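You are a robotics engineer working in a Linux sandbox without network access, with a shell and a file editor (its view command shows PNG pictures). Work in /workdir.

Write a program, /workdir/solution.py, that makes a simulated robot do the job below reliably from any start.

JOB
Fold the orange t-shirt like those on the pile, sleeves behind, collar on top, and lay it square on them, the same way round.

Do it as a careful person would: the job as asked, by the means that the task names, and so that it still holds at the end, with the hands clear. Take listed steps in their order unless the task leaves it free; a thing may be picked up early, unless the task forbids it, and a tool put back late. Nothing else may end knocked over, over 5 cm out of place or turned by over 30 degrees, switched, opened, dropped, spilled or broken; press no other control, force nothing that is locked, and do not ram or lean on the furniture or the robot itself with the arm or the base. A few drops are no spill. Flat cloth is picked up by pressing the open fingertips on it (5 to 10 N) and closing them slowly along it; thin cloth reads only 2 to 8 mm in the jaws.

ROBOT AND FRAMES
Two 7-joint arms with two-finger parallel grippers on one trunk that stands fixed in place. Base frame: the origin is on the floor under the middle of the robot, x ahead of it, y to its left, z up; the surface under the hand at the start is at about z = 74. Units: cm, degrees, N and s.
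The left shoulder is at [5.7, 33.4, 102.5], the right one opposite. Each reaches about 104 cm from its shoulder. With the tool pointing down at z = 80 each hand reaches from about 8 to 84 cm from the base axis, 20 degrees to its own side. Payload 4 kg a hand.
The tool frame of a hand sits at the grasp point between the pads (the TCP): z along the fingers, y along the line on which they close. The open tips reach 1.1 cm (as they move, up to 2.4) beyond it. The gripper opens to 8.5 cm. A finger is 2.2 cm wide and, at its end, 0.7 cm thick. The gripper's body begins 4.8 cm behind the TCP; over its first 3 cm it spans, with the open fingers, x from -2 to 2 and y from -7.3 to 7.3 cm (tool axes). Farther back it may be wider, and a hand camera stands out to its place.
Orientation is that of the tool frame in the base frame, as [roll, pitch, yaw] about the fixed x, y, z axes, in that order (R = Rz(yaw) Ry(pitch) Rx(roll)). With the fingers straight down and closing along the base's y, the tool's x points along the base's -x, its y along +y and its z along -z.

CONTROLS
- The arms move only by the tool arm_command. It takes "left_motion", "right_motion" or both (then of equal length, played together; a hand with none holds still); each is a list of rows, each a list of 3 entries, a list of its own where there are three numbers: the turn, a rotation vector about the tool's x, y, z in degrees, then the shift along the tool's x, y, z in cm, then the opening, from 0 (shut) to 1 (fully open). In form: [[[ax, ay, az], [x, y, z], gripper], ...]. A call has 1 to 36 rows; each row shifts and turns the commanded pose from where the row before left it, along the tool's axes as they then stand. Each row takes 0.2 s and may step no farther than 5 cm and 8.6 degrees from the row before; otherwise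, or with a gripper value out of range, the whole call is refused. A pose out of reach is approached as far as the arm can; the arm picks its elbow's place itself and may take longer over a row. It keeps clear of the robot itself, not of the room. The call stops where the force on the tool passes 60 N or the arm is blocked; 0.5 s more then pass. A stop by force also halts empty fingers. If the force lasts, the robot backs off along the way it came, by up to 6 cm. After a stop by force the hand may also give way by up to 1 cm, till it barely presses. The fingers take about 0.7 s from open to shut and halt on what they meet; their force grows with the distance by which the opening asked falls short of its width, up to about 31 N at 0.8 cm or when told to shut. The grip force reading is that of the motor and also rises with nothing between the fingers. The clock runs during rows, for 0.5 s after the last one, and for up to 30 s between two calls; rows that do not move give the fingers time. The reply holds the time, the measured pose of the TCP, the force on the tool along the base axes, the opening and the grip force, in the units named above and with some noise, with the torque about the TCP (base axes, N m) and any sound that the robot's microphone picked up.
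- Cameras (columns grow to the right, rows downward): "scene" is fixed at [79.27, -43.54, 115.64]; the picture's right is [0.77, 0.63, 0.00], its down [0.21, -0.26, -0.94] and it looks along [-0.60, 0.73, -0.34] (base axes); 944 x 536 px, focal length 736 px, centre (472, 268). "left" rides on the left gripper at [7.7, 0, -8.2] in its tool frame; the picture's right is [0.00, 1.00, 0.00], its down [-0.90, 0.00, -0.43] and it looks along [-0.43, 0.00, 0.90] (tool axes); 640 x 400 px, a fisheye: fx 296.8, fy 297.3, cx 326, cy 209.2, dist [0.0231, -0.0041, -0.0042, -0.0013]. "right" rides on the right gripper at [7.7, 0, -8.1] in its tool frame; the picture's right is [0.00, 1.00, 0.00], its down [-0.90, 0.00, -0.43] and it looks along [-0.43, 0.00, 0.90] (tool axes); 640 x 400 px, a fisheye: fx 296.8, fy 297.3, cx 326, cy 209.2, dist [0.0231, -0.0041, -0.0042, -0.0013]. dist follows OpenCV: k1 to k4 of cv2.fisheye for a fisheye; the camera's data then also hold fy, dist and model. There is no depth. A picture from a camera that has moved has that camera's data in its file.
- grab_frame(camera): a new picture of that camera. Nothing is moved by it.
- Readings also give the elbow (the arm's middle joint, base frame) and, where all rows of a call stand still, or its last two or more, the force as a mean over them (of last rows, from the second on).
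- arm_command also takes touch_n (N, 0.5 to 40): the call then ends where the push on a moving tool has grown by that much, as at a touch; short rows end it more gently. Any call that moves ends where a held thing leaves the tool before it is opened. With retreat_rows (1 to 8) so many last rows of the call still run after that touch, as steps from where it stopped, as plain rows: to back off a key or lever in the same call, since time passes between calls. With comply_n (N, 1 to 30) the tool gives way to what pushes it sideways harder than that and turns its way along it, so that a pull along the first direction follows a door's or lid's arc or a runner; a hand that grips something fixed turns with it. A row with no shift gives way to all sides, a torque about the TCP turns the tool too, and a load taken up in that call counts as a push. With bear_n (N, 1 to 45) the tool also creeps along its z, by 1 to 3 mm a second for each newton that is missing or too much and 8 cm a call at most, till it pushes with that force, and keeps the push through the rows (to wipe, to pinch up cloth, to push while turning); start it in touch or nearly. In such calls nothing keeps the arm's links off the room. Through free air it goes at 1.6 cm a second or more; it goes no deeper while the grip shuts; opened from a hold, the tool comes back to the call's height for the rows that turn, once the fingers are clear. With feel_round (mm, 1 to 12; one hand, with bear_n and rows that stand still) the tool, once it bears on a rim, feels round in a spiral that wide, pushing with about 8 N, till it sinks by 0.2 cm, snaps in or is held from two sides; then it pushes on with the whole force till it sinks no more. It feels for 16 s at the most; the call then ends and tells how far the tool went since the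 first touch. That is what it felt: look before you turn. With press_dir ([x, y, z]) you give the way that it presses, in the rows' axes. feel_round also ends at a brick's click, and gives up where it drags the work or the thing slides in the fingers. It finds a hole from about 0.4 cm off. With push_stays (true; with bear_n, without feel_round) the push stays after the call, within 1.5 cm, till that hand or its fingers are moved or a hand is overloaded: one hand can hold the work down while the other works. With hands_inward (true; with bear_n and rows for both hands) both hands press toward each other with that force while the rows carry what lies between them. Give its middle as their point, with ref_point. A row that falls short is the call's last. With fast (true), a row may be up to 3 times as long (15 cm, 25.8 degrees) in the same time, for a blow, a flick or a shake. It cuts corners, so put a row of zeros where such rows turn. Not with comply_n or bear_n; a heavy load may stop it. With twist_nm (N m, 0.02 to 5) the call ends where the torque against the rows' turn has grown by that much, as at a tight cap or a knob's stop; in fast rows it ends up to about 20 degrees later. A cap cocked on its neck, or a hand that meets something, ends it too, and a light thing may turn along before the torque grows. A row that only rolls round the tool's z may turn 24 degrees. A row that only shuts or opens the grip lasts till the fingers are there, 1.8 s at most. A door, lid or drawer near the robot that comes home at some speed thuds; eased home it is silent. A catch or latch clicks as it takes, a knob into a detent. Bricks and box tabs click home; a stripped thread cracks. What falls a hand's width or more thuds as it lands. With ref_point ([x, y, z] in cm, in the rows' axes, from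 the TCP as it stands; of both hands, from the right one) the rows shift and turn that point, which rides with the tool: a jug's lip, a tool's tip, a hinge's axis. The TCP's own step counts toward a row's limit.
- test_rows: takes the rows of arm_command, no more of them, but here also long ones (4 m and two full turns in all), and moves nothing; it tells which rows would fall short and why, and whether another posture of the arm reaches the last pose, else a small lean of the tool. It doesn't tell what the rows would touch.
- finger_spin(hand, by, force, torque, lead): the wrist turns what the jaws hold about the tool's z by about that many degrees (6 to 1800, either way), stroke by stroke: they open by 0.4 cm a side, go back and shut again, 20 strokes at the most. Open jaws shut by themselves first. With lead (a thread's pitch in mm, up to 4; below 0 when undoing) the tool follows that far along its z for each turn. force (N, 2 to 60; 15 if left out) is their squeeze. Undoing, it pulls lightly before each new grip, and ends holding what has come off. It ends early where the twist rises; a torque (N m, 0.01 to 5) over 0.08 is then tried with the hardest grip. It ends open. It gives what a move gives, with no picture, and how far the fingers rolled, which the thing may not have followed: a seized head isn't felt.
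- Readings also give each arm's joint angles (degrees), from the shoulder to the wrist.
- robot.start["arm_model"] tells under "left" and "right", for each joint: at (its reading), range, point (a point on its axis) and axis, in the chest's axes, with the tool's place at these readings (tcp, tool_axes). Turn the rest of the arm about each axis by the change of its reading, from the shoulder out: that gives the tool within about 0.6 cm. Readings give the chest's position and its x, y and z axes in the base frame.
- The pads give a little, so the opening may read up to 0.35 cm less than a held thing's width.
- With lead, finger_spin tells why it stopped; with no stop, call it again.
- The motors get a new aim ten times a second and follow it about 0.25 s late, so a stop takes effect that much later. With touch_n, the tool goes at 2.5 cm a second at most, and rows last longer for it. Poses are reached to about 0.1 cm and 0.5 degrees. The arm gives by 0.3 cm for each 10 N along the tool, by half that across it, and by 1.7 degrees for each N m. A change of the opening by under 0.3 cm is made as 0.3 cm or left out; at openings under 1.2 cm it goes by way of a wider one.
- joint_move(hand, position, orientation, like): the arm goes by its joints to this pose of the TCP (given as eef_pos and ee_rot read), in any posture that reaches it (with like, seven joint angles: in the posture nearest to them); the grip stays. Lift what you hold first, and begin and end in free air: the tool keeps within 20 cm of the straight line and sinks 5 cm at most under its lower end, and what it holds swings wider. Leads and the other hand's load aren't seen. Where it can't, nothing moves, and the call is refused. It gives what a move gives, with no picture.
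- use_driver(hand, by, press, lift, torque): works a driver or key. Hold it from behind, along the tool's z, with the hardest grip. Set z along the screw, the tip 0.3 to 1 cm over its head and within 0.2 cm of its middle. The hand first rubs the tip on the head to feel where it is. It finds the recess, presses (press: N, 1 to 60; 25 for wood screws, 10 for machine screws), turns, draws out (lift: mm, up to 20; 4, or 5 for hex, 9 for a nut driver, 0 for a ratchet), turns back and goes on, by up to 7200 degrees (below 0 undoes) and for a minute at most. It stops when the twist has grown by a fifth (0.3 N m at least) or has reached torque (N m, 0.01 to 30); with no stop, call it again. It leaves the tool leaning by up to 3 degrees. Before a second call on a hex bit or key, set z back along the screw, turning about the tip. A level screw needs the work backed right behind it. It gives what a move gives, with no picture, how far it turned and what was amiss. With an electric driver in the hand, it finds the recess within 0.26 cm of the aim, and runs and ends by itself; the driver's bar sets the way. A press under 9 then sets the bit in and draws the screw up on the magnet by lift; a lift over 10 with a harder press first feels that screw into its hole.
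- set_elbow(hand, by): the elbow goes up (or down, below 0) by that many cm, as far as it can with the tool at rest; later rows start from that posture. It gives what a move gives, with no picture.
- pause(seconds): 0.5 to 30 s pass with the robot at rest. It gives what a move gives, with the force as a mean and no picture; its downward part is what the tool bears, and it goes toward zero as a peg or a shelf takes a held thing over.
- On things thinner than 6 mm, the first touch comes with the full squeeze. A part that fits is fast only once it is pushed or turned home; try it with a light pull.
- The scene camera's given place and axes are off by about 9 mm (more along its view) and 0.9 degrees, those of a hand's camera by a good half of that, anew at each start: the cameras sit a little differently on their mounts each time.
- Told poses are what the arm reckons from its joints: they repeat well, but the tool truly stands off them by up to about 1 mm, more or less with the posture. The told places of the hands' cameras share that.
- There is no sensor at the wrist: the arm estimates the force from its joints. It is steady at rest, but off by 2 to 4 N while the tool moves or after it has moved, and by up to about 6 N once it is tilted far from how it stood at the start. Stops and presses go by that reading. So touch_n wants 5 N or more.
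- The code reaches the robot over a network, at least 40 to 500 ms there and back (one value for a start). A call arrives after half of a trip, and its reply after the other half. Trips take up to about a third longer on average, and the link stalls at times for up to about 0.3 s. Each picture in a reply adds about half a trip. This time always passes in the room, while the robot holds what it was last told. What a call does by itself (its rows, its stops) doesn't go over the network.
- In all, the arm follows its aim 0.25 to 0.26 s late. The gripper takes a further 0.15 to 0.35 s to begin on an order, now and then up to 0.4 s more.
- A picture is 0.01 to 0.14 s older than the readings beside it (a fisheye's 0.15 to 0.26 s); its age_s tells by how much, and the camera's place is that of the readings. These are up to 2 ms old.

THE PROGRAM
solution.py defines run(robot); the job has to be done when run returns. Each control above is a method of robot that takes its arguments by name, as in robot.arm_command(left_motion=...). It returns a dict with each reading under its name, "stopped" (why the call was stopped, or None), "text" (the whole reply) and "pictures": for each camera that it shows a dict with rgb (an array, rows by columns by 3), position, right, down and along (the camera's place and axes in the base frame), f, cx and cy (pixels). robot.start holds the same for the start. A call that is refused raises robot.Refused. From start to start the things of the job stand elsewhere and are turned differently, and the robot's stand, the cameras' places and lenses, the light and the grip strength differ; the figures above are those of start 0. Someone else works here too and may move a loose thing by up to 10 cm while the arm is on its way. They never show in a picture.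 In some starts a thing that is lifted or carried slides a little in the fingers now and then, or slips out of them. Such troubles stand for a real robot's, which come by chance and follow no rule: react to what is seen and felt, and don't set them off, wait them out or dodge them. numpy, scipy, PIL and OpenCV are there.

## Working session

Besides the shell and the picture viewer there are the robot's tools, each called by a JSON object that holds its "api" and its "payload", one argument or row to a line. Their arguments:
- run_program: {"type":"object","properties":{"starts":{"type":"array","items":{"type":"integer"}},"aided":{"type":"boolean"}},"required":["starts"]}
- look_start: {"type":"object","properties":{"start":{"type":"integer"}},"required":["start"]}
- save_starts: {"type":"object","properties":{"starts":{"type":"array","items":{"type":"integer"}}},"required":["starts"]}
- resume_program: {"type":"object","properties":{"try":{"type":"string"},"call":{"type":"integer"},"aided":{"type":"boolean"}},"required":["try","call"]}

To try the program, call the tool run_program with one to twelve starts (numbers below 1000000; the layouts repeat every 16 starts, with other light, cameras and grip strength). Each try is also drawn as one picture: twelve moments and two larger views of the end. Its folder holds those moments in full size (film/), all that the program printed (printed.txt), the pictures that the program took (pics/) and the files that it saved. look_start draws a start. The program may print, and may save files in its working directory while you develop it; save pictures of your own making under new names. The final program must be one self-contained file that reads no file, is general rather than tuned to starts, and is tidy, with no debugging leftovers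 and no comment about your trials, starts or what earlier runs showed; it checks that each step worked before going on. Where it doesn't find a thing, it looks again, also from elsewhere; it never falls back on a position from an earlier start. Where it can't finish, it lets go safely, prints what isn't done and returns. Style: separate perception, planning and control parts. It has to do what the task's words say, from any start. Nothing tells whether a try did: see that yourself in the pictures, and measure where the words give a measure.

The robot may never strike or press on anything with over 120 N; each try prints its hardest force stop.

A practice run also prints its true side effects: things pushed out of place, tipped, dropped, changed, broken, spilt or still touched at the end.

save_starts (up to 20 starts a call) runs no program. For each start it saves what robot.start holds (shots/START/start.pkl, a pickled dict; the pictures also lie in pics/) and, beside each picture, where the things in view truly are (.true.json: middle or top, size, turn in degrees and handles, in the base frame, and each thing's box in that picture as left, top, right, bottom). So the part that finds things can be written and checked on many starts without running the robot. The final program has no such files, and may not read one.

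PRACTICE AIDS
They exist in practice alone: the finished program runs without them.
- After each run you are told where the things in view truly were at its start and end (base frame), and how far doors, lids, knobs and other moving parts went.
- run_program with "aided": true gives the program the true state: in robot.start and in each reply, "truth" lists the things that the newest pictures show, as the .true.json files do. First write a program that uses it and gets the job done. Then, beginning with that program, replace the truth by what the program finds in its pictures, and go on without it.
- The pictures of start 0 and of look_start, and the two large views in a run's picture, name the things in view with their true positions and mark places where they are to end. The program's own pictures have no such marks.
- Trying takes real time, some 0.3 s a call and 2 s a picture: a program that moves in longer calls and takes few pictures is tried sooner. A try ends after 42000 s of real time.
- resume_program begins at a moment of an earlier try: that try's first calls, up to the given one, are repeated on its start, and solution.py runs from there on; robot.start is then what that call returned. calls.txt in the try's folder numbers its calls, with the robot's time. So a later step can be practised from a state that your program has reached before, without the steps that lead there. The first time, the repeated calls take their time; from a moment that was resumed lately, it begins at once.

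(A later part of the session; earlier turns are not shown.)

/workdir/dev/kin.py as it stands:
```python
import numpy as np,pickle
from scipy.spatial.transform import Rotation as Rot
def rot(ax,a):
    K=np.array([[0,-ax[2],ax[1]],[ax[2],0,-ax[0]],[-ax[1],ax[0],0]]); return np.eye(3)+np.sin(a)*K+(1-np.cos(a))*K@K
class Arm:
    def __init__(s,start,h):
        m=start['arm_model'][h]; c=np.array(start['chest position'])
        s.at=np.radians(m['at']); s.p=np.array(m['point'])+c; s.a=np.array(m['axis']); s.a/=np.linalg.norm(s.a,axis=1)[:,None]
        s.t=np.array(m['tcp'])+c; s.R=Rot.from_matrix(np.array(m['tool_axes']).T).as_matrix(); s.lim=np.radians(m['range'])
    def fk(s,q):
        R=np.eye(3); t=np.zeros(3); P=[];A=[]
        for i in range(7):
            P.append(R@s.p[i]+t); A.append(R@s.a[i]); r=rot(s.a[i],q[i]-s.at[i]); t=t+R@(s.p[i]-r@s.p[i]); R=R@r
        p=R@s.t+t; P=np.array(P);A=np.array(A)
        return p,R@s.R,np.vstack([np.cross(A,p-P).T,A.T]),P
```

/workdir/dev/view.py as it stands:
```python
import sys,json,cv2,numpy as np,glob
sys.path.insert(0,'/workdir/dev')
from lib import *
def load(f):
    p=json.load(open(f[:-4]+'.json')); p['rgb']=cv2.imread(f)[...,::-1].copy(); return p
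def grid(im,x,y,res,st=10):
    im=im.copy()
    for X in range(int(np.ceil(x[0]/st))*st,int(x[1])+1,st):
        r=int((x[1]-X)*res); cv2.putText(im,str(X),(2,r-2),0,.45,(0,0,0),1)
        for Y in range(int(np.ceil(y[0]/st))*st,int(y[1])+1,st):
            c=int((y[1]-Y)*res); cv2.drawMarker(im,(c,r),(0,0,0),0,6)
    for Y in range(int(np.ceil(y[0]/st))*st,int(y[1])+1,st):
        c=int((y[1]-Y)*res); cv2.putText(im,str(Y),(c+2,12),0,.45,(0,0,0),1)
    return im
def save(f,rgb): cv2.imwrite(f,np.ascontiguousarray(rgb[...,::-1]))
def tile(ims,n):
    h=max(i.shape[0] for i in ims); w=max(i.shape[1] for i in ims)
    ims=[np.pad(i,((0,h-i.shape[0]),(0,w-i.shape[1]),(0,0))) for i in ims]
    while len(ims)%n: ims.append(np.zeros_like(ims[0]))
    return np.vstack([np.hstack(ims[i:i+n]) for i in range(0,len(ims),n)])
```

```bash
cd /workdir; cat src/d_control.py; cat dev/dbg.py; cat dev/mk.py; cat dev/e9.py
```

```text
# ----------------------------------------------------------------- control

def choose_posture(arm, path, flips):
    """The flip of the hand (0 or 180) and the first posture with which the
    arm keeps farthest from its joints' ends along a path."""
    poses = [path[0]]
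    for goal in path[1:]:
        start, count = poses[-1], (steps_between(poses[-1], goal, 5.0) + 1) // 2
        poses += [start.toward(goal, (k + 1) / count) for k in range(count)]
    best = None
    for flip, swivel in product(flips, (-10, -35, 15)):
        first = joints = arm.posture(poses[0].shifted(yaw=poses[0].yaw + flip), swivel)
        score = np.inf
        for pose in poses:
            joints = arm.solve(joints, pose.shifted(yaw=pose.yaw + flip))
            score = min(score, arm.slack(joints) - 0.03 * abs(np.degrees(joints[2]) + 15))
        if best is None or score > best[0] + 0.5:
            best = score, flip, first
    return best[1:]


class Body:
    """Moves the two hands and takes their pictures."""

    def __init__(self, robot):
        self.robot = robot
        self.reading = robot.start
        self.arms = {hand: Arm(robot.start, hand) for hand in HANDS}
        self.pose = {hand: Pose.from_reading(robot.start, hand) for hand in HANDS}
        self.flip = dict.fromkeys(HANDS, 0)

    def width(self, hand):
        return self.reading[hand + "_width"]

    def rows(self, way, stride):
        """The rows for a list of {hand: pose}, and the poses that they end in."""
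        hands = [hand for hand in HANDS if any(hand in goals for goals in way)]
        rows, now = {hand: [] for hand in hands}, dict(self.pose)
        for goals in way:
            goals = {hand: goals.get(hand, now[hand]) for hand in hands}
            count = max(steps_between(now[hand], goals[hand], stride) for hand in hands)
            for hand, goal in goals.items():
                poses = [now[hand].toward(goal, k / count) for k in range(count + 1)]
                for here, there in zip(poses, poses[1:]):
                    axes = here.shifted(yaw=here.yaw + self.flip[hand]).axes
                    turned = there.shifted(yaw=there.yaw + self.flip[hand]).axes
                    rows[hand].append([np.degrees(turn_vector(axes.T @ turned)).tolist(),
                                       (axes.T @ (there.tcp - here.tcp)).tolist(),
                                       float(np.clip(there.grip, 0, 1))])
                now[hand] = goal
        return rows, now

    def measured(self, hand, like):
        pose = Pose.from_reading(self.reading, hand, like.yaw + self.flip[hand], like.grip)
        return pose.shifted(yaw=pose.yaw - self.flip[hand])

    def move(self, way, stride=4.5, **options):
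        """Runs through a list of {hand: pose}; tells whether the hands arrived."""
        rows, goal = self.rows(way, stride)
        for first in range(0, max(map(len, rows.values())), 36):
            self.reading = self.robot.arm_command(
                **{hand + "_motion": own[first:first + 36] for hand, own in rows.items()}, **options)
            if self.reading["stopped"] or "out of reach" in self.reading["text"]:
                break
        arrived = True
        for hand in rows:
            real = self.measured(hand, goal[hand])
            off = np.linalg.norm(real.tip - goal[hand].tip)
            if self.reading["stopped"] or off > 1.0 or abs(real.yaw - goal[hand].yaw) > 4:
                arrived, goal[hand] = False, real
        self.pose = goal
        return arrived

    def travel(self, paths, flips=None):
        """Brings each hand to the first pose of its path, in a posture that suits the rest."""
        waiting, refusals = list(paths), 0
        while waiting:
            hand = waiting.pop(0)
            pose = paths[hand][0]
            flip, joints = choose_posture(self.arms[hand], paths[hand], flips[hand] if flips else (0, 180))
            turn = Rotation.from_matrix(pose.shifted(yaw=pose.yaw + flip).axes)
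            try:
                self.reading = self.robot.joint_move(
                    hand=hand, position=pose.tcp.tolist(), like=np.degrees(joints).tolist(),
                    orientation=turn.as_euler("xyz", degrees=True).tolist())
            except self.robot.Refused as refusal:
                refusals += 1
                if refusals > 2:
                    raise Trouble(f"the {hand} hand finds no way to its work") from refusal
                waiting.append(hand)
                continue
            self.flip[hand] = flip
            self.pose[hand] = pose.shifted(grip=self.pose[hand].grip)


import re, time, json, pickle
T0=time.time(); FAKE=False
def say(*a):
    with open('log.txt','a') as f: print(*a,file=f)
def extra(r): return [l[:200] for l in r['text'].split('\n') if not re.match(r'(t|(left|right)_[a-z_ ]+|chest [a-z]+):|(left|right) joints allow',l)]
class Spy:
    """logs every call"""
    def __init__(s,r): s.r=r; s.start=r.start; s.Refused=r.Refused; s.truth={}; s.n=0; s.note(r.start)
    def note(s,r):
        for t in r.get('truth',[]) or []:
            if t['name']=='orange t-shirt': s.truth['shirt']=t
            if t['name']=='folded orange t-shirt' and t['centre'][2]>76: s.truth['pile']=t
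    def __getattr__(s,n):
        f=getattr(s.r,n)
        def g(**k):
            try: r=f(**k)
            except s.Refused as e: say('REFUSED',n,e); raise
            s.n+=1; s.note(r)
            if n!='grab_frame' and 'left_eef_pos' in r:
                with open('moves.txt','a') as o: print(s.n,n,r['t'],*[f"{h[0]}:{r[h+'_eef_pos']} F{r[h+'_force']} w{r[h+'_width']} q{[round(v) for v in r[h+'_joint angles']]}" for h in HANDS],file=o)
                if extra(r) or r['stopped']: say('NOTE',s.n,n,r['t'],r['stopped'],extra(r))
            return r
        return g
    def tr(s,tag):
        if FAKE or 'shirt' not in s.truth: return
        t=s.truth['shirt']; say(tag,'call',s.n,'TRUTH',t['own_corners'],'neck',t['neck'],'top',t['top_z'],'real',round(time.time()-T0))
def variant(robot,table):
    key=str([float(v) for c in ('scene','left') for v in robot.start['pictures'][c]['position']])
    return table.get(key,0)
"""mk.py exp.py start start ... : builds solution.py with a table from scene f to the index of the start"""
import sys,pickle,glob
st=[int(a) for a in sys.argv[2:]]
T={}
for i,s in enumerate(st):
    P=pickle.load(open(f'/workdir/shots/{s}/start.pkl','rb'))['pictures']; k=str([float(v) for c in ('scene','left') for v in P[c]['position']]); assert k not in T,(k,s); T[k]=i
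open('/workdir/solution.py','w').write(''.join(open(f).read() for f in sorted(glob.glob('/workdir/src/[a-d]_*.py')))+open('/workdir/dev/dbg.py').read()+f'\nTABLE={T}\n'+open(sys.argv[1]).read())
TZ=74.
def P_(xy,h,yaw,g=0,lean=(0,0)): return Pose(np.array(xy,float),TZ+h,yaw,g,np.array(lean,float))
def run(robot):
    try: run2(robot)
    except Exception as e:
        import traceback; say(traceback.format_exc())
def run2(robot):
    R=Spy(robot); b=Body(R); A=b.arms; sg=dict(left=1,right=-1)
    shot=lambda c:R.grab_frame(camera=c)['pictures'][c]
    W=[{h:A[h].eased(P_((x,y*s+dy),z,yaw*s,1,(lx,ly*s))) for h,s in sg.items()} for x,y,dy,z,yaw,lx,ly in
       ((38,20,0,30,90,0,-18),(58,12,-6,26,180,22,0),(40,16,-3,33,270,0,0))]
    b.travel({h:[w[h] for w in W] for h in HANDS},dict(left=(0,),right=(0,)))
    for w in W:
        b.move([w,w,w]); shot('left'); shot('right')
    say(R.truth)
    for yy in (0,):
        w=dict(left=P_((52,22),30,0,1,(75,0)),right=P_((52,-22),30,0,1,(75,0)))
        b.travel({h:[P_((42,22*sg[h]),25,30*sg[h],1,(10,0))] for h in HANDS},dict(left=(0,),right=(0,)))
        b.move([w,w,w]); shot('left'); shot('right')
```

```bash
cd /workdir; cat dev/e8.py; cat dev/e5.py
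```

```text
TZ=74.
def project(pic,P):
    d=np.asarray(P,float)-np.asarray(pic['position'])
    x=d@np.asarray(pic['right']); y=d@np.asarray(pic['down']); z=d@np.asarray(pic['along'])
    r=np.hypot(x,y)+1e-9; th=np.arctan2(r,z); k=pic['dist']; t2=th*th
    td=th*(1+t2*(k[0]+t2*(k[1]+t2*(k[2]+t2*k[3]))))
    return np.stack([pic['cx']+pic['f']*td*x/r,pic['cy']+pic['fy']*td*y/r],-1)
def ortho(pic,z,x,y,res):
    X=x[1]-(np.arange(int((x[1]-x[0])*res))+.5)/res; Y=y[1]-(np.arange(int((y[1]-y[0])*res))+.5)/res
    XX,YY=np.meshgrid(X,Y,indexing='ij')
    uv=project(pic,np.stack([XX,YY,np.full_like(XX,z)],-1)).astype(np.float32)
    return cv2.remap(pic['rgb'],uv[...,0],uv[...,1],cv2.INTER_CUBIC)
def heap_tf(t):
    N0,S0=np.array([51.7,5.7]),np.array([49.6,-20.]); N,S_=np.array(t['neck'][:2]),np.array(t['own_corners'][2][:2])
    a=bearing(S_-N)-bearing(S0-N0); R=turn_matrix([0,0,np.radians(a)])[:2,:2]
    return (lambda p:N+R@(np.array(p,float)-N0)),a
def cat(l,a): return a*np.arcsinh(l/a),np.hypot(l,a)-a
def P_(xy,h,yaw,g=0,lean=(0,0)): return Pose(np.array(xy,float),TZ+h,yaw,g,np.array(lean,float))
def run(robot):
    V=variant(robot,TABLE); R=Spy(robot); b=Body(R); A=b.arms
    shot=lambda c:R.grab_frame(camera=c)['pictures'][c]
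    def E(w,free=None): return {h:A[h].eased(p,free) for h,p in w.items()}
    def pinch(T,rest,tag,flips=None):
        hover=E({h:p.shifted(up=22) for h,p in T.items()})
        b.travel({h:[hover[h],T[h]]+[w[h] for w in rest] for h in T},flips)
        b.move([hover,{h:p.shifted(up=4) for h,p in T.items()}]); b.move([T,T,{h:p.shifted(grip=0) for h,p in T.items()}],2.)
        say('shut',tag,b.reading['t'],[(b.width(h),b.reading[h+'_force'][2]) for h in T],b.flip)
    def release(away,g=.4,free=None):
        p=b.pose; w1={h:p[h].shifted(away[h]*1.5,grip=g) for h in HANDS}
        b.move([{h:p[h].toward(w1[h],.5) for h in HANDS},w1,{h:p[h].shifted(away[h]*1.9,.5,grip=g) for h in HANDS},{h:p[h].shifted(away[h]*2.2,1,grip=g) for h in HANDS},E({h:p[h].shifted(away[h]*2.5,8,grip=g) for h in HANDS},free)])
    def look(c,tag):
        w={}
        for h,sg in (('left',1),('right',-1)):
            yaw=b.pose[h].yaw; w[h]=P_(c+[0,sg*15]+2*heading(yaw+b.flip[h]+180),36,yaw,1)
        b.move([E(w)]); P=[shot(k) for k in HANDS]; R.tr(tag)
        x=(15,92); y=(c[1]-38,c[1]+38); O=[ortho(p,74.6,x,y,8) for p in P]; m=O[0].shape[1]//2
        cv2.imwrite(f'top_{tag}.png',np.hstack([O[0][:,:m],O[1][:,m:]])[...,::-1])
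    off=np.array([(0,0),(0,-5),(0,-5),(0,-5),(0,-15),(-5,5),(-5,-15),(-5,-10),(-5,-5),(-5,-5),(0,5),(5,-15)][V],float); edge=22.5+off[0]
    D=[9,12][V%2]; phi=[10,16,4][V%3]; say('V',V,D,phi)
    f,a=heap_tf(R.truth['shirt'])
    T=dict(left=P_(f([47.7,9.4]),1.1,74+a,.4),right=P_(f([47.9,-20.1]),.1,-178+a,.4))
    M=dict(right=np.array([23.8,9.8]),left=np.array([14.9,40.]))
    q=np.array([-25.2,9.8]); d=heading(phi); O=np.array([edge+24.7,max(-20,-20+off[1])])
    L={h:(M[h]-q)@d for h in HANDS}; yaw=dict(left=90+phi,right=-270+phi); X=np.array([1.,0]); Y=np.array([0,1.])
    def at(s,lift=0):
        w={}; back=np.interp(s,[0,9,12,25],[3,D,D,0])
        for h in HANDS:
            l=max(L[h]-s,0); sp,hh=cat(l,max(.45*s,1e-3)) if l>0 else (0,0)
            w[h]=P_(O+M[h]+d*(sp-l-back),max(hh,.9)+lift,yaw[h])
        return E(w)
    up=dict(left=T['left'].shifted(up=7,grip=0),right=T['right'].shifted(up=5,grip=0))
    H=at(0,2); mid=E({h:up[h].toward(H[h],.5).shifted([3,0],4) for h in HANDS})
    way=[at(s) for s in (0,1,2,4,6,9,12,16,20,25)]; af=9.6
    for th in (60,90,120,150,180):
        way.append(E({h:P_(O+[af+(M[h][0]-af)*np.cos(np.radians(th))*(1 if th<100 else .85),M[h][1]],max(1.3,.9*(M[h][0]-af)*np.sin(np.radians(th))),yaw[h]-phi) for h in HANDS}))
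    pinch(T,[up,mid,H]+way,'heap'); b.move([up]); b.move([mid,H]); shot('right'); R.tr('hang')
    b.move(way,3.5); release({h:-X for h in HANDS}); look(O+[0,20],'a')
    t=R.truth['shirt']
    if FAKE: t=dict(neck=[O[0],O[1],0],own_corners=[[*(O+c),0] for c in ([-16,42],[3,42],[-6,10],[-25,10])])
    N=np.array(t['neck'][:2]); C=np.array(t['own_corners'])[:,:2]
    hc=C[0] if C[0][0]<C[1][0] else C[1]; fc=C[1] if C[0][0]<C[1][0] else C[0]; sc=C[3] if C[3][0]<C[2][0] else C[2]
    farfold=(fc[0]+O[0]+16.1)/2; hem_mid=np.array([farfold-9.45,(hc[1]+fc[1])/2])
    eb=unit(hem_mid-N); ea=-left_of(eb); ax=bearing(eb)-90; G=lambda a_,b_:N+ea*a_+eb*b_
    T=E(dict(left=P_(hc+ea*.6-eb*2,.1,90+ax,.4),right=P_(sc+ea*.5+eb*.8,.1,90+ax,.4)),eb)
    T={h:p.shifted(up=1.1*abs(np.sin(np.radians(p.lean@eb)))*.6) for h,p in T.items()}
    M=dict(right=np.array([24.,(T['right'].xy-N)@eb]),left=np.array([15.1,40.2]))
    way=[E({h:P_(G(-af-(M[h][0]-af)*np.cos(np.radians(th))*(1 if th<100 else .85),M[h][1]),max(1.6,.9*(M[h][0]-af)*np.sin(np.radians(th))),T[h].yaw) for h in HANDS},eb) for th in (15,45,70,90,120,150,180)]
    pinch(T,way,'near'); b.move(way,3.); release({h:ea for h in HANDS}); look(O+[0,20],'b')
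    if not FAKE: N=np.array(R.truth['shirt']['neck'][:2])
    side=dict(left=-1,right=1)
    def hs(c,al,z,g=0,lean=0):
        u=heading(al); return E({h:P_(c-left_of(u)*side[h]*7.4,z,90+al,g,left_of(u)*side[h]*5+u*lean) for h in HANDS},u)
    T=hs(G(0,1.6),90+ax,.15,.5)
    p=R.truth['pile']; pc=np.array(p['centre'][:2]); pa=p['yaw']+90; say('pile',pc,pa); u=heading(pa)
    w1=[hs(G(0,k),90+ax,z) for k,z in ((2,4),(6,14),(12,28),(18,40))]+[hs(G(2,18),75+ax,45,0,10)]
    u0=[9.5,12][V//6]; Lh=38.3; Z=4.2
    top=hs(pc+u*u0,pa,Z+Lh+2.5); lean=max(top[h].lean@u for h in HANDS); top=hs(pc+u*u0,pa,Z+Lh+2.5,0,lean)
    end=hs(pc+u*6.3,pa,Z+2.2,0,15); l1=max(end[h].lean@u for h in HANDS)
    w3=[]
    for s_ in (0,2,5,9,13,17,20):
        sp,hh=cat(Lh-s_,.1+.12*s_+(1 if V//6 else 0))
        w3.append(hs(pc+u*(9.5-s_-sp+(u0-9.5)*max(0,1-s_/5)+(3 if V//6 else 0)*min(1,s_/5)),pa,Z+hh+.4,0,lean+(l1-lean)*s_/20))
    w4=[hs(pc+u*(-10.8+17.1*np.cos(np.radians(th))),pa,Z+max(2.2,1+16*np.sin(np.radians(th))),0,l1) for th in (95,65,40,20,0)]
    pinch(T,w1+[top]+w3+w4,'shoulders',dict(left=(0,),right=(0,)))
    b.move(w1,3.5); shot('scene'); shot('right'); R.tr('up')
    b.move([top]*5,3.); shot('scene'); shot('right'); R.tr('above')
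    b.move(w3,3.); shot('scene'); shot('right'); R.tr('half')
    b.move(w4,3.); shot('scene')
    release({h:u for h in HANDS},g=.5,free=u)
    b.move([E(dict(left=P_(pc+[-22,20],36,90,1,(20,0)),right=P_(pc+[-14,0],32,90,1,(25,0))))]); P=shot('right'); shot('left'); shot('scene'); R.tr('end')
    cv2.imwrite('top_d.png',ortho(P,80,(pc[0]-20,pc[0]+20),(pc[1]-20,pc[1]+20),15)[...,::-1])
def cat(l,a):
    return a*np.arcsinh(l/a),np.hypot(l,a)-a
def release(b,away,g=.4,up=5):
    b.move([{h:W(b.s[h],g=g,dxy=away[h]*1.5) for h in HANDS}|dict(n=2),{h:W(b.s[h],g=g,dxy=away[h]*2.2,dh=1) for h in HANDS}|dict(n=2),{h:W(b.s[h],g=g,dxy=away[h]*2.5,dh=up) for h in HANDS}])
def run(robot):
    V=variant(robot,TABLE); b=Bot(robot)
    off=np.array([(0,0),(0,-5),(0,-5),(0,-5),(0,-15),(-5,5),(-5,-15),(-5,-10),(-5,-5),(-5,-5),(0,5),(5,-15)][V],float); edge=22.5+off[0]
    D=[6,9][V%2]; leftfar=V//2%2; tv=V//4; phi=10
    say('V',V,D,leftfar,tv)
    f,a=heap_tf(b.truth['shirt'])
    T=dict(left=S(f([47.7,9.4]),1.1,254+a,.4),right=S(f([47.9,-20.1]),.1,-178+a,.4))
    turn_to(b,T); pinch(b,T,'heap')
    b.move([dict(left=W(b.s['left'],h=8),right=W(b.s['right'],h=5))]); b.shot('left'); b.tr('lift')
    M=dict(right=np.array([23.8,9.8]),left=np.array([14.9,40.]))
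    q=np.array([-25.2,9.8]); d=U(phi); O=np.array([edge+24.7,max(-20,-20+off[1])])
    L={h:(M[h]-q)@d for h in HANDS}; yaw=dict(left=270+phi,right=-270+phi)
    def at(s,lift=0):
        w={}; back=np.interp(s,[0,9,12,25],[3,D,D,0])
        for h in HANDS:
            l=max(L[h]-s,0); sp,hh=cat(l,max(.45*s,1e-3)) if l>0 else (0,0)
            w[h]=reach(h,S(O+M[h]+d*(sp-l-back),max(hh,.9)+lift,yaw[h],0))
        return w
    H=at(0,2); mid={h:(b.s[h]+H[h])/2 for h in HANDS}
    for h in HANDS: mid[h][2]+=4; mid[h][0]+=3
    b.move([mid,H]); b.log('hang'); b.shot('left'); b.tr('hang')
    way=[at(s) for s in (0,1,2,4,6,9,12,16,20,25)]
    af=9.6
    for th in (60,90,120,150,180):
        w={}
        for h in HANDS:
            r=M[h][0]-af
            w[h]=reach(h,S(O+[af+r*np.cos(np.radians(th))*(1 if th<100 else .85),M[h][1]],max(1.3,.9*r*np.sin(np.radians(th))),yaw[h]-phi,0))
        way.append(w)
    b.move(way,step=3.5); release(b,{h:np.array([-1.,0]) for h in HANDS})
    b.look(O+[0,20],'a')
    # second flap
    t=b.truth['shirt']; N=np.array(t['neck'][:2]); C=np.array(t['own_corners'])[:,:2]
    hc=C[0] if C[0][0]<C[1][0] else C[1]; fc=C[1] if C[0][0]<C[1][0] else C[0]; sc=C[3] if C[3][0]<C[2][0] else C[2]
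    farfold=(fc[0]+O[0]+16.1)/2; hem_mid=np.array([farfold-9.45,(hc[1]+fc[1])/2])
    eb=nrm(hem_mid-N); ea=-perp(eb); ax=ang(eb)-90; Lb=np.linalg.norm(hem_mid-N)
    G=lambda a_,b_:N+ea*a_+eb*b_
    T=dict(left=S(hc+ea*.6-eb*2,.1,270+ax,.4),right=S(sc+ea*.5+eb*.8,.1,-270+ax,.4))
    pinch(b,T,'near')
    M=dict(right=np.array([24.,(T['right'][:2]-N)@eb]),left=np.array([15.1,(T['left'][:2]-N)@eb]))
    way=[]
    for th in (15,45,70,90,120,150,180):
        w={}
        for h in HANDS:
            r=M[h][0]-af
            w[h]=S(G(-af-r*np.cos(np.radians(th))*(1 if th<100 else .85),M[h][1]),max(1.6,.9*r*np.sin(np.radians(th))),T[h][3],0)
        way.append(w)
    b.move(way,step=3.); release(b,{h:ea for h in HANDS})
    b.look(O+[0,20],'b')
    # half fold
    N=np.array(b.truth['shirt']['neck'][:2])
    side=dict(left=1,right=-1) if leftfar else dict(left=-1,right=1)
    yaw=dict(left=180,right=0) if leftfar else dict(left=0,right=-180)
    def hs(h,b_,z,g):
        s=S(G(7.4*side[h],b_),z,yaw[h]+ax,g,-ea*side[h]*6)
        return reach(h,s,d=ea if side[h]>0 else None,lim=72)
    T={h:hs(h,1.6,.15,.5) for h in HANDS}
    b.move([{h:S(G(13*side[h],12),26,b.s[h][3],.5) if h=='left' else S(G(13*side[h],-8),26,b.s[h][3],.5) for h in HANDS}]); b.move([{h:np.array([*b.s[h][:3],T[h][3],0,0,.5]) for h in HANDS}])
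    pinch(b,T,'shoulders')
    bf=(Lb+.8)/2; r=bf-1.8
    way=[{h:hs(h,bf-r*np.cos(np.radians(th))*(1 if th<100 else .97),max(1.8,.85*r*np.sin(np.radians(th))),0) for h in HANDS} for th in (12,35,60,90,120,150,170,180)]
    b.move(way,step=3.5); b.log('over'); b.shot('scene'); release(b,{h:eb for h in HANDS})
    b.move([{h:reach(h,S(G(13*side[h],42),26,b.s[h][3],.5)) if h=='left' else S(G(13*side[h],18),26,b.s[h][3],.5) for h in HANDS}])
    b.move([{h:np.array([*b.s[h][:3],dict(left=270,right=-90)[h]+ax,*b.s[h][4:6],.5]) for h in HANDS}])
    b.move([dict(left=S(G(-4,48),30,270,1),right=S(G(0,6),30,-90,1))]); b.move([dict(right=S(G(0,6),30,-270,1))])
    b.look(G(0,30),'c')
    b.move([dict(right=S(G(0,10),30,b.s['right'][3],1))]); b.move([dict(right=S(G(0,10),30,-90,1))])
    # transfer
    N2=np.array(b.truth['shirt']['neck'][:2]); side=dict(left=-1,right=1)
    g,inset,sc_=[(.45,.7,0),(.6,1.1,0),(.45,.7,10)][tv]
    T={h:reach(h,S(N2+ea*side[h]*(9.45-inset)-eb*3.4,0.05+(.3 if sc_ else 0),dict(left=270,right=-90)[h]+ax,g,-ea*side[h]*sc_),d=eb,lim=72) for h in HANDS}
    for h in HANDS: T[h][2]+=1.1*abs(np.sin(np.radians(T[h][4:6]@eb)))
    b.move([{h:W(T[h],h=20) for h in HANDS}]); pinch(b,T,'package')
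    p=b.truth['pile']; pc=np.array(p['centre'][:2]); pa=p['yaw']+90; say('pile',pc,pa)
    def ts(c,al,z,lean):
        u=U(al); return {h:S(c-perp(u)*side[h]*8.2,z,dict(left=180,right=-180)[h]+al,0,u*lean) for h in HANDS}
    c0=N2-eb*3.4; a0=ang(eb); goal=pc+U(pa)*6.9; lean=30
    while max(np.linalg.norm(s[:3]-33.4*ori(s)[:,2]-SH[h]) for h,s in ts(goal,pa,6,lean).items())>71: lean+=2
    b.move([ts(c0-eb*1,a0,5,10),ts(c0-eb*6,a0,14,20),ts(c0-eb*12,a0,23,30),ts(goal-U(pa)*22,pa,25,30)],step=3.5); b.log('carry'); b.shot('scene'); b.shot('left'); b.tr('carry')
    b.move([ts(goal-U(pa)*k,pa,z,lean) for k,z in ((17,23.5),(10,19),(5,14),(1.5,9),(0,5.8))],step=2.5); b.log('placed'); b.shot('scene')
    release(b,{h:-perp(U(pa))*side[h] for h in HANDS},g=.5,up=8)
    b.move([dict(left=S(pc+[-22,20],36,180,1,(20,0)),right=S(pc+[-14,-5],32,-180,1,(25,0)))]); P=b.shot('right'); b.shot('left'); b.shot('scene'); b.tr('end')
    cv2.imwrite('top_d.png',ortho(P,80,(pc[0]-20,pc[0]+20),(pc[1]-20,pc[1]+20),15)[...,::-1])
```

```bash
cd /workdir; cat dev/sheet.py dev/tops.py dev/fake.py; ls runs/011_start4 runs/011_start4/pics; cat runs/011_start4/log.txt; python3 dev/sheet.py 011_start4 'left|right' 3 600
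```

```text
import sys; sys.path.insert(0,'/workdir/dev')
from view import *
d=glob.glob(f'/workdir/runs/{sys.argv[1]}*')[0]
pat=sys.argv[2] if len(sys.argv)>2 else ''
n=int(sys.argv[3]) if len(sys.argv)>3 else 3
w=int(sys.argv[4]) if len(sys.argv)>4 else 560
import re,os
fs=[f for f in sorted(glob.glob(d+'/pics/*.png')) if '000_' not in f and re.search(pat,os.path.basename(f))]
ims=[]
for f in fs:
    im=cv2.resize(cv2.imread(f),(w,int(w*.6)),interpolation=cv2.INTER_AREA); cv2.putText(im,os.path.basename(f)[:-4],(5,18),0,.6,(0,0,255),2); ims.append(im)
cv2.imwrite('/tmp/a.png',tile(ims,n)); print(len(fs))
import sys; sys.path.insert(0,'/workdir/dev')
from view import *
import re,os
run,tag=sys.argv[1],sys.argv[2]; n=int(sys.argv[3]) if len(sys.argv)>3 else 4; w=int(sys.argv[4]) if len(sys.argv)>4 else 440
ds=sorted(glob.glob(f'/workdir/runs/{run}_*'),key=lambda d:int(re.search(r'start(\d+)',d).group(1)))
ims=[]
for i,d in enumerate(ds):
    for t in tag.split(','):
        f=glob.glob(d+f'/**/top_{t}.png',recursive=True)
        im=cv2.imread(f[0]) if f else np.zeros((100,100,3),np.uint8)
        im=cv2.resize(im,(w,int(w*im.shape[0]/im.shape[1])),interpolation=cv2.INTER_AREA); cv2.putText(im,f"{i}:s{re.search(r'start(.*)',d).group(1)} {t}",(25,18),0,.6,(0,0,255),2); ims.append(im)
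cv2.imwrite('/tmp/a.png',tile(ims,n))
"""dry run of solution.py against a kinematic stand-in: catches exceptions, row limit errors, joint margins"""
import sys,pickle,json,numpy as np,os,importlib.util
sys.path.insert(0,'/workdir/dev')
from kin import *
class Refused(Exception): pass
def things(n):
    th=[]
    for c in ('scene','left','right'): th+=json.load(open(f'/workdir/shots/{n}/pics/000_{c}.true.json'))['things']
    return th
class Fake:
    Refused=Refused
    def __init__(s,n,verbose=False):
        s.n=n; s.start=pickle.load(open(f'/workdir/shots/{n}/start.pkl','rb')); s.cur=dict(s.start); s.t=0; s.calls=0; s.v=verbose
        s.start['truth']=s.cur['truth']=things(n)
        s.A={h:Arm(s.start,h) for h in('left','right')}; s.q={h:np.radians(s.start[h+'_joint angles']) for h in s.A}
    def ik(s,h,P,R):
        q=s.q[h]
        for i in range(12):
            p,r,J,_=s.A[h].fk(q); e=np.r_[(P-p)/100,Rot.from_matrix(R@r.T).as_rotvec()]; J=J.copy(); J[:3]/=100
            if np.abs(e).max()<2e-4: break
            d=J.T@np.linalg.solve(J@J.T+1e-4*np.eye(6),e); q=q+d*min(1,.08/np.abs(d).max())
        s.q[h]=q; return np.linalg.norm(e[:3])*100
    def arm_command(s,**k):
        s.calls+=1
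        for h in ('left','right'):
            rows=k.get(h+'_motion')
            if not rows: continue
            assert len(rows)<=36
            P=np.array(s.cur[h+'_eef_pos']); R=Rot.from_euler('xyz',s.cur[h+'_ee_rot'],degrees=True).as_matrix(); bad={}
            for rv,sh,g in rows:
                m=3 if k.get('fast') else 1
                assert np.linalg.norm(sh)<=5*m,sh; assert 0<=g<=1
                assert np.linalg.norm(rv)<=8.6*m or (rv[0]==rv[1]==0 and not any(sh) and abs(rv[2])<=24),rv
                P=P+R@sh; R=R@Rot.from_rotvec(rv,degrees=True).as_matrix()
                e=s.ik(h,P,R); q=np.degrees(s.q[h])
                for nm,val,b in (('err',e,e>.3),('q1',q[0],abs(q[0])>110),('q3',q[2],abs(q[2])>95),('q4',q[3],q[3]<18 or q[3]>142),('q5',q[4],abs(q[4])>150),('q6',q[5],abs(q[5])>108 or abs(q[5])<8),('q7',q[6],abs(q[6])>160)):
                    if b: bad[nm]=(round(float(val),1),P.round().tolist())
            if bad: print(s.n,'call',s.calls,h,bad)
            if s.v: print(s.n,s.calls,h,P.round(),q.round())
            s.cur[h+'_eef_pos']=P.round(2).tolist(); s.cur[h+'_ee_rot']=Rot.from_matrix(R).as_euler('xyz',degrees=True).round(2).tolist(); s.cur[h+'_width']=max(.3,8.5*g); n=len(rows); s.cur[h+'_joint angles']=q.round(1).tolist()
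        s.t+=.2*n+.7; s.cur['t']=round(s.t,1); return dict(s.cur)
    def joint_move(s,hand,position,orientation,like):
        s.calls+=1; s.q[hand]=np.radians(like); e=s.ik(hand,np.array(position),Rot.from_euler('xyz',orientation,degrees=True).as_matrix())
        if e>.3 or np.abs(np.degrees(s.q[hand])-like).max()>3: print(s.n,'joint_move off',hand,e,like)
        if s.v: print(s.n,s.calls,'JM',hand,np.round(position),np.round(like))
        s.cur[hand+'_eef_pos']=position; s.cur[hand+'_ee_rot']=orientation; return dict(s.cur)
    def grab_frame(s,camera): return dict(s.cur)
    def pause(s,seconds): return dict(s.cur)
if __name__=='__main__':
    sp=importlib.util.spec_from_file_location('sol','/workdir/solution.py'); m=importlib.util.module_from_spec(sp); sp.loader.exec_module(m)
    os.makedirs('/tmp/fake',exist_ok=True); os.chdir('/tmp/fake'); m.FAKE=True
    for n in sys.argv[1:]:
        if n!='-v': m.run(Fake(int(n),'-v' in sys.argv))
runs/011_start4:
calls.txt
film
film.png
log.txt
moves.txt
pics
printed.txt
solution.py

runs/011_start4/pics:
000_left.json
000_left.png
000_right.json
000_right.png
000_scene.json
000_scene.png
005_left.json
005_left.png
006_right.json
006_right.png
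009_left.json
009_left.png
010_right.json
010_right.png
012_left.json
012_left.png
014_right.json
014_right.png
020_left.json
020_left.png
021_right.json
021_right.png
{'shirt': {'name': 'orange t-shirt', 'centre': [39.0, -11.9, 74.9], 'corners': [[24.5, -10.6, 76.3], [47.3, -34.3, 74.2], [54.3, -12.8, 74.2], [43.4, 5.0, 75.0]], 'top_z': 77.5, 'own_corners': [[41.7, -10.1, 74.8], [48.9, -1.9, 75.5], [48.4, -33.8, 74.1], [48.6, -4.6, 74.8]], 'lies_open': 0.46, 'neck': [51.1, -8.1, 74.2]}, 'pile': {'name': 'folded orange t-shirt', 'centre': [74.1, -11.5, 77.1], 'size': [18.9, 22.9, 2.1], 'yaw': -95.0, 'tilt': 0, 'foot_top_z': [76.1, 78.2]}}
NOTE 14 arm_command 50.5 None ['left hand out of reach, approached as far as the arm can: row 9 (row 9: joint 4 at its end (1 is at the shoulder); short by 0.6 cm and 5.0 degrees)', 'right hand out of reach, approached as far as the arm can: row 9 (row 9: joint 4 at its end (1 is at the shoulder); short by 0.6 cm and 5.0 degrees)']
8
```

View /tmp/a.png

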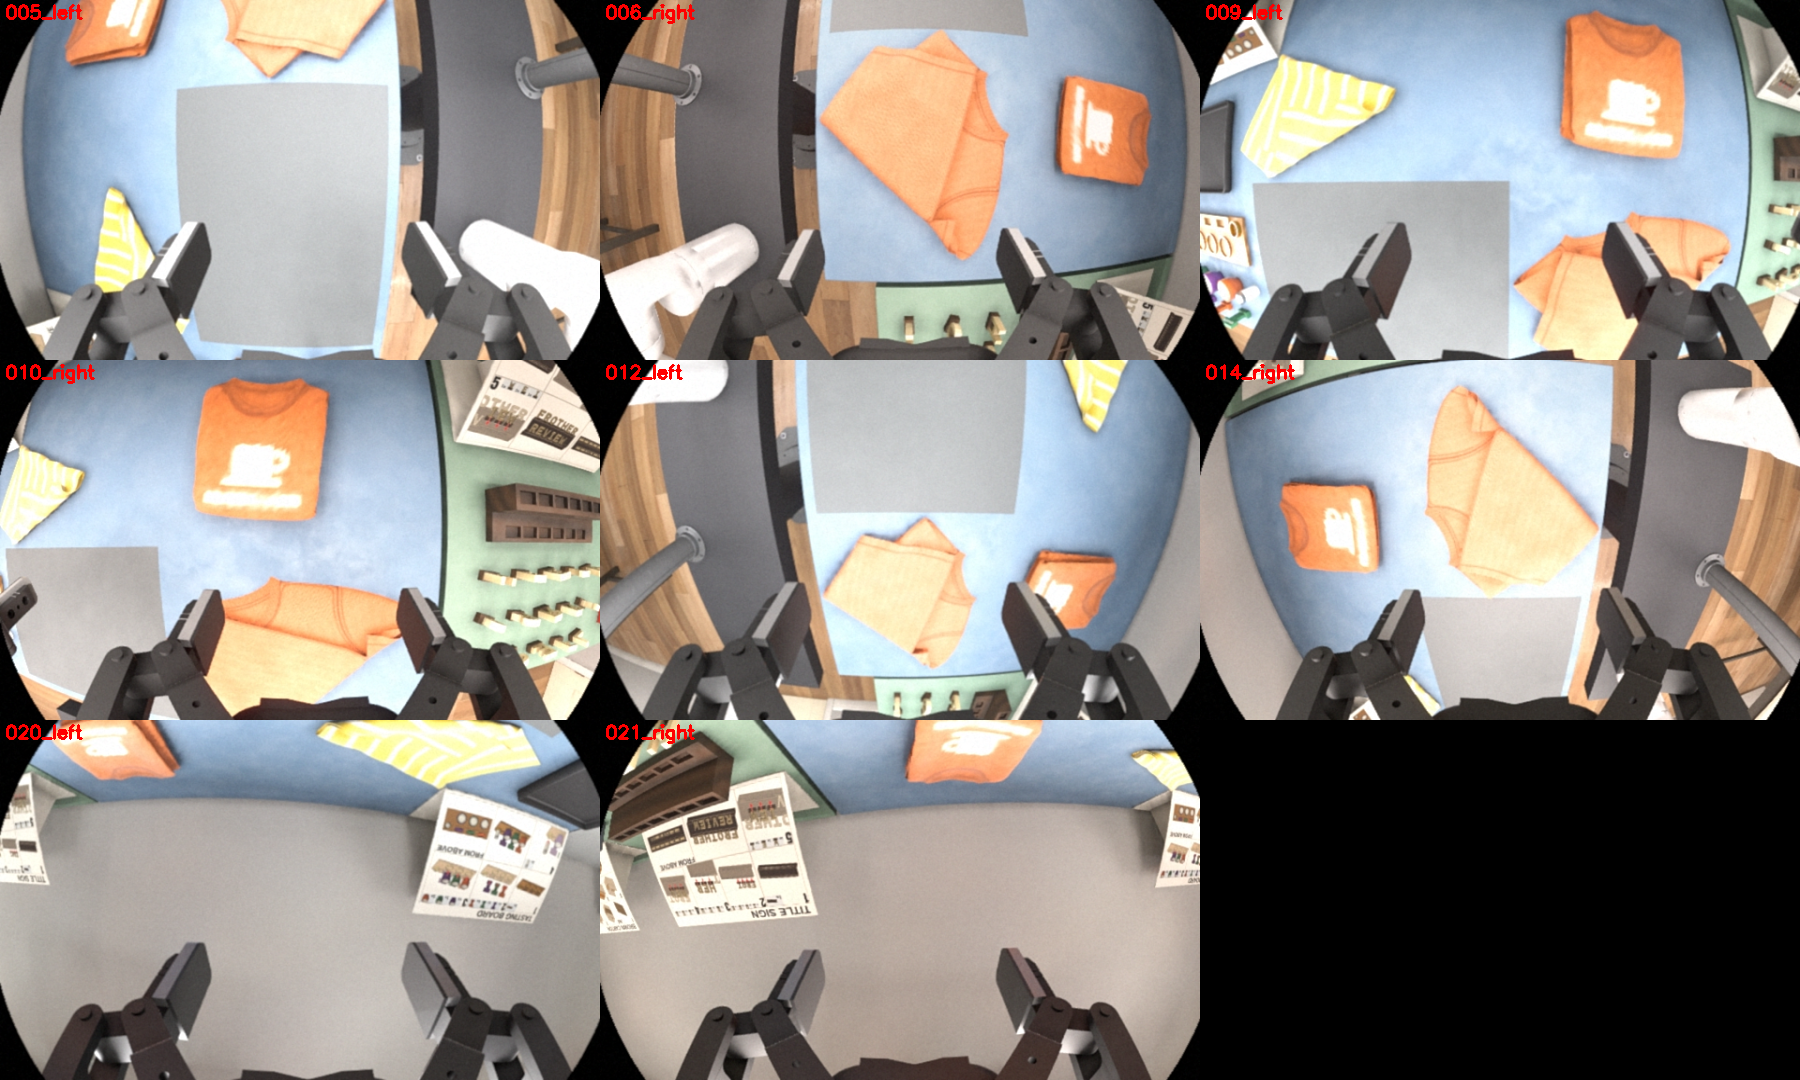

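```bash
cd /workdir; python3 dev/tops.py 010 a,b 8 240; cp /tmp/a.png /tmp/b.png; python3 dev/tops.py 008 c,d 8 240
```

```text
(no output)
```

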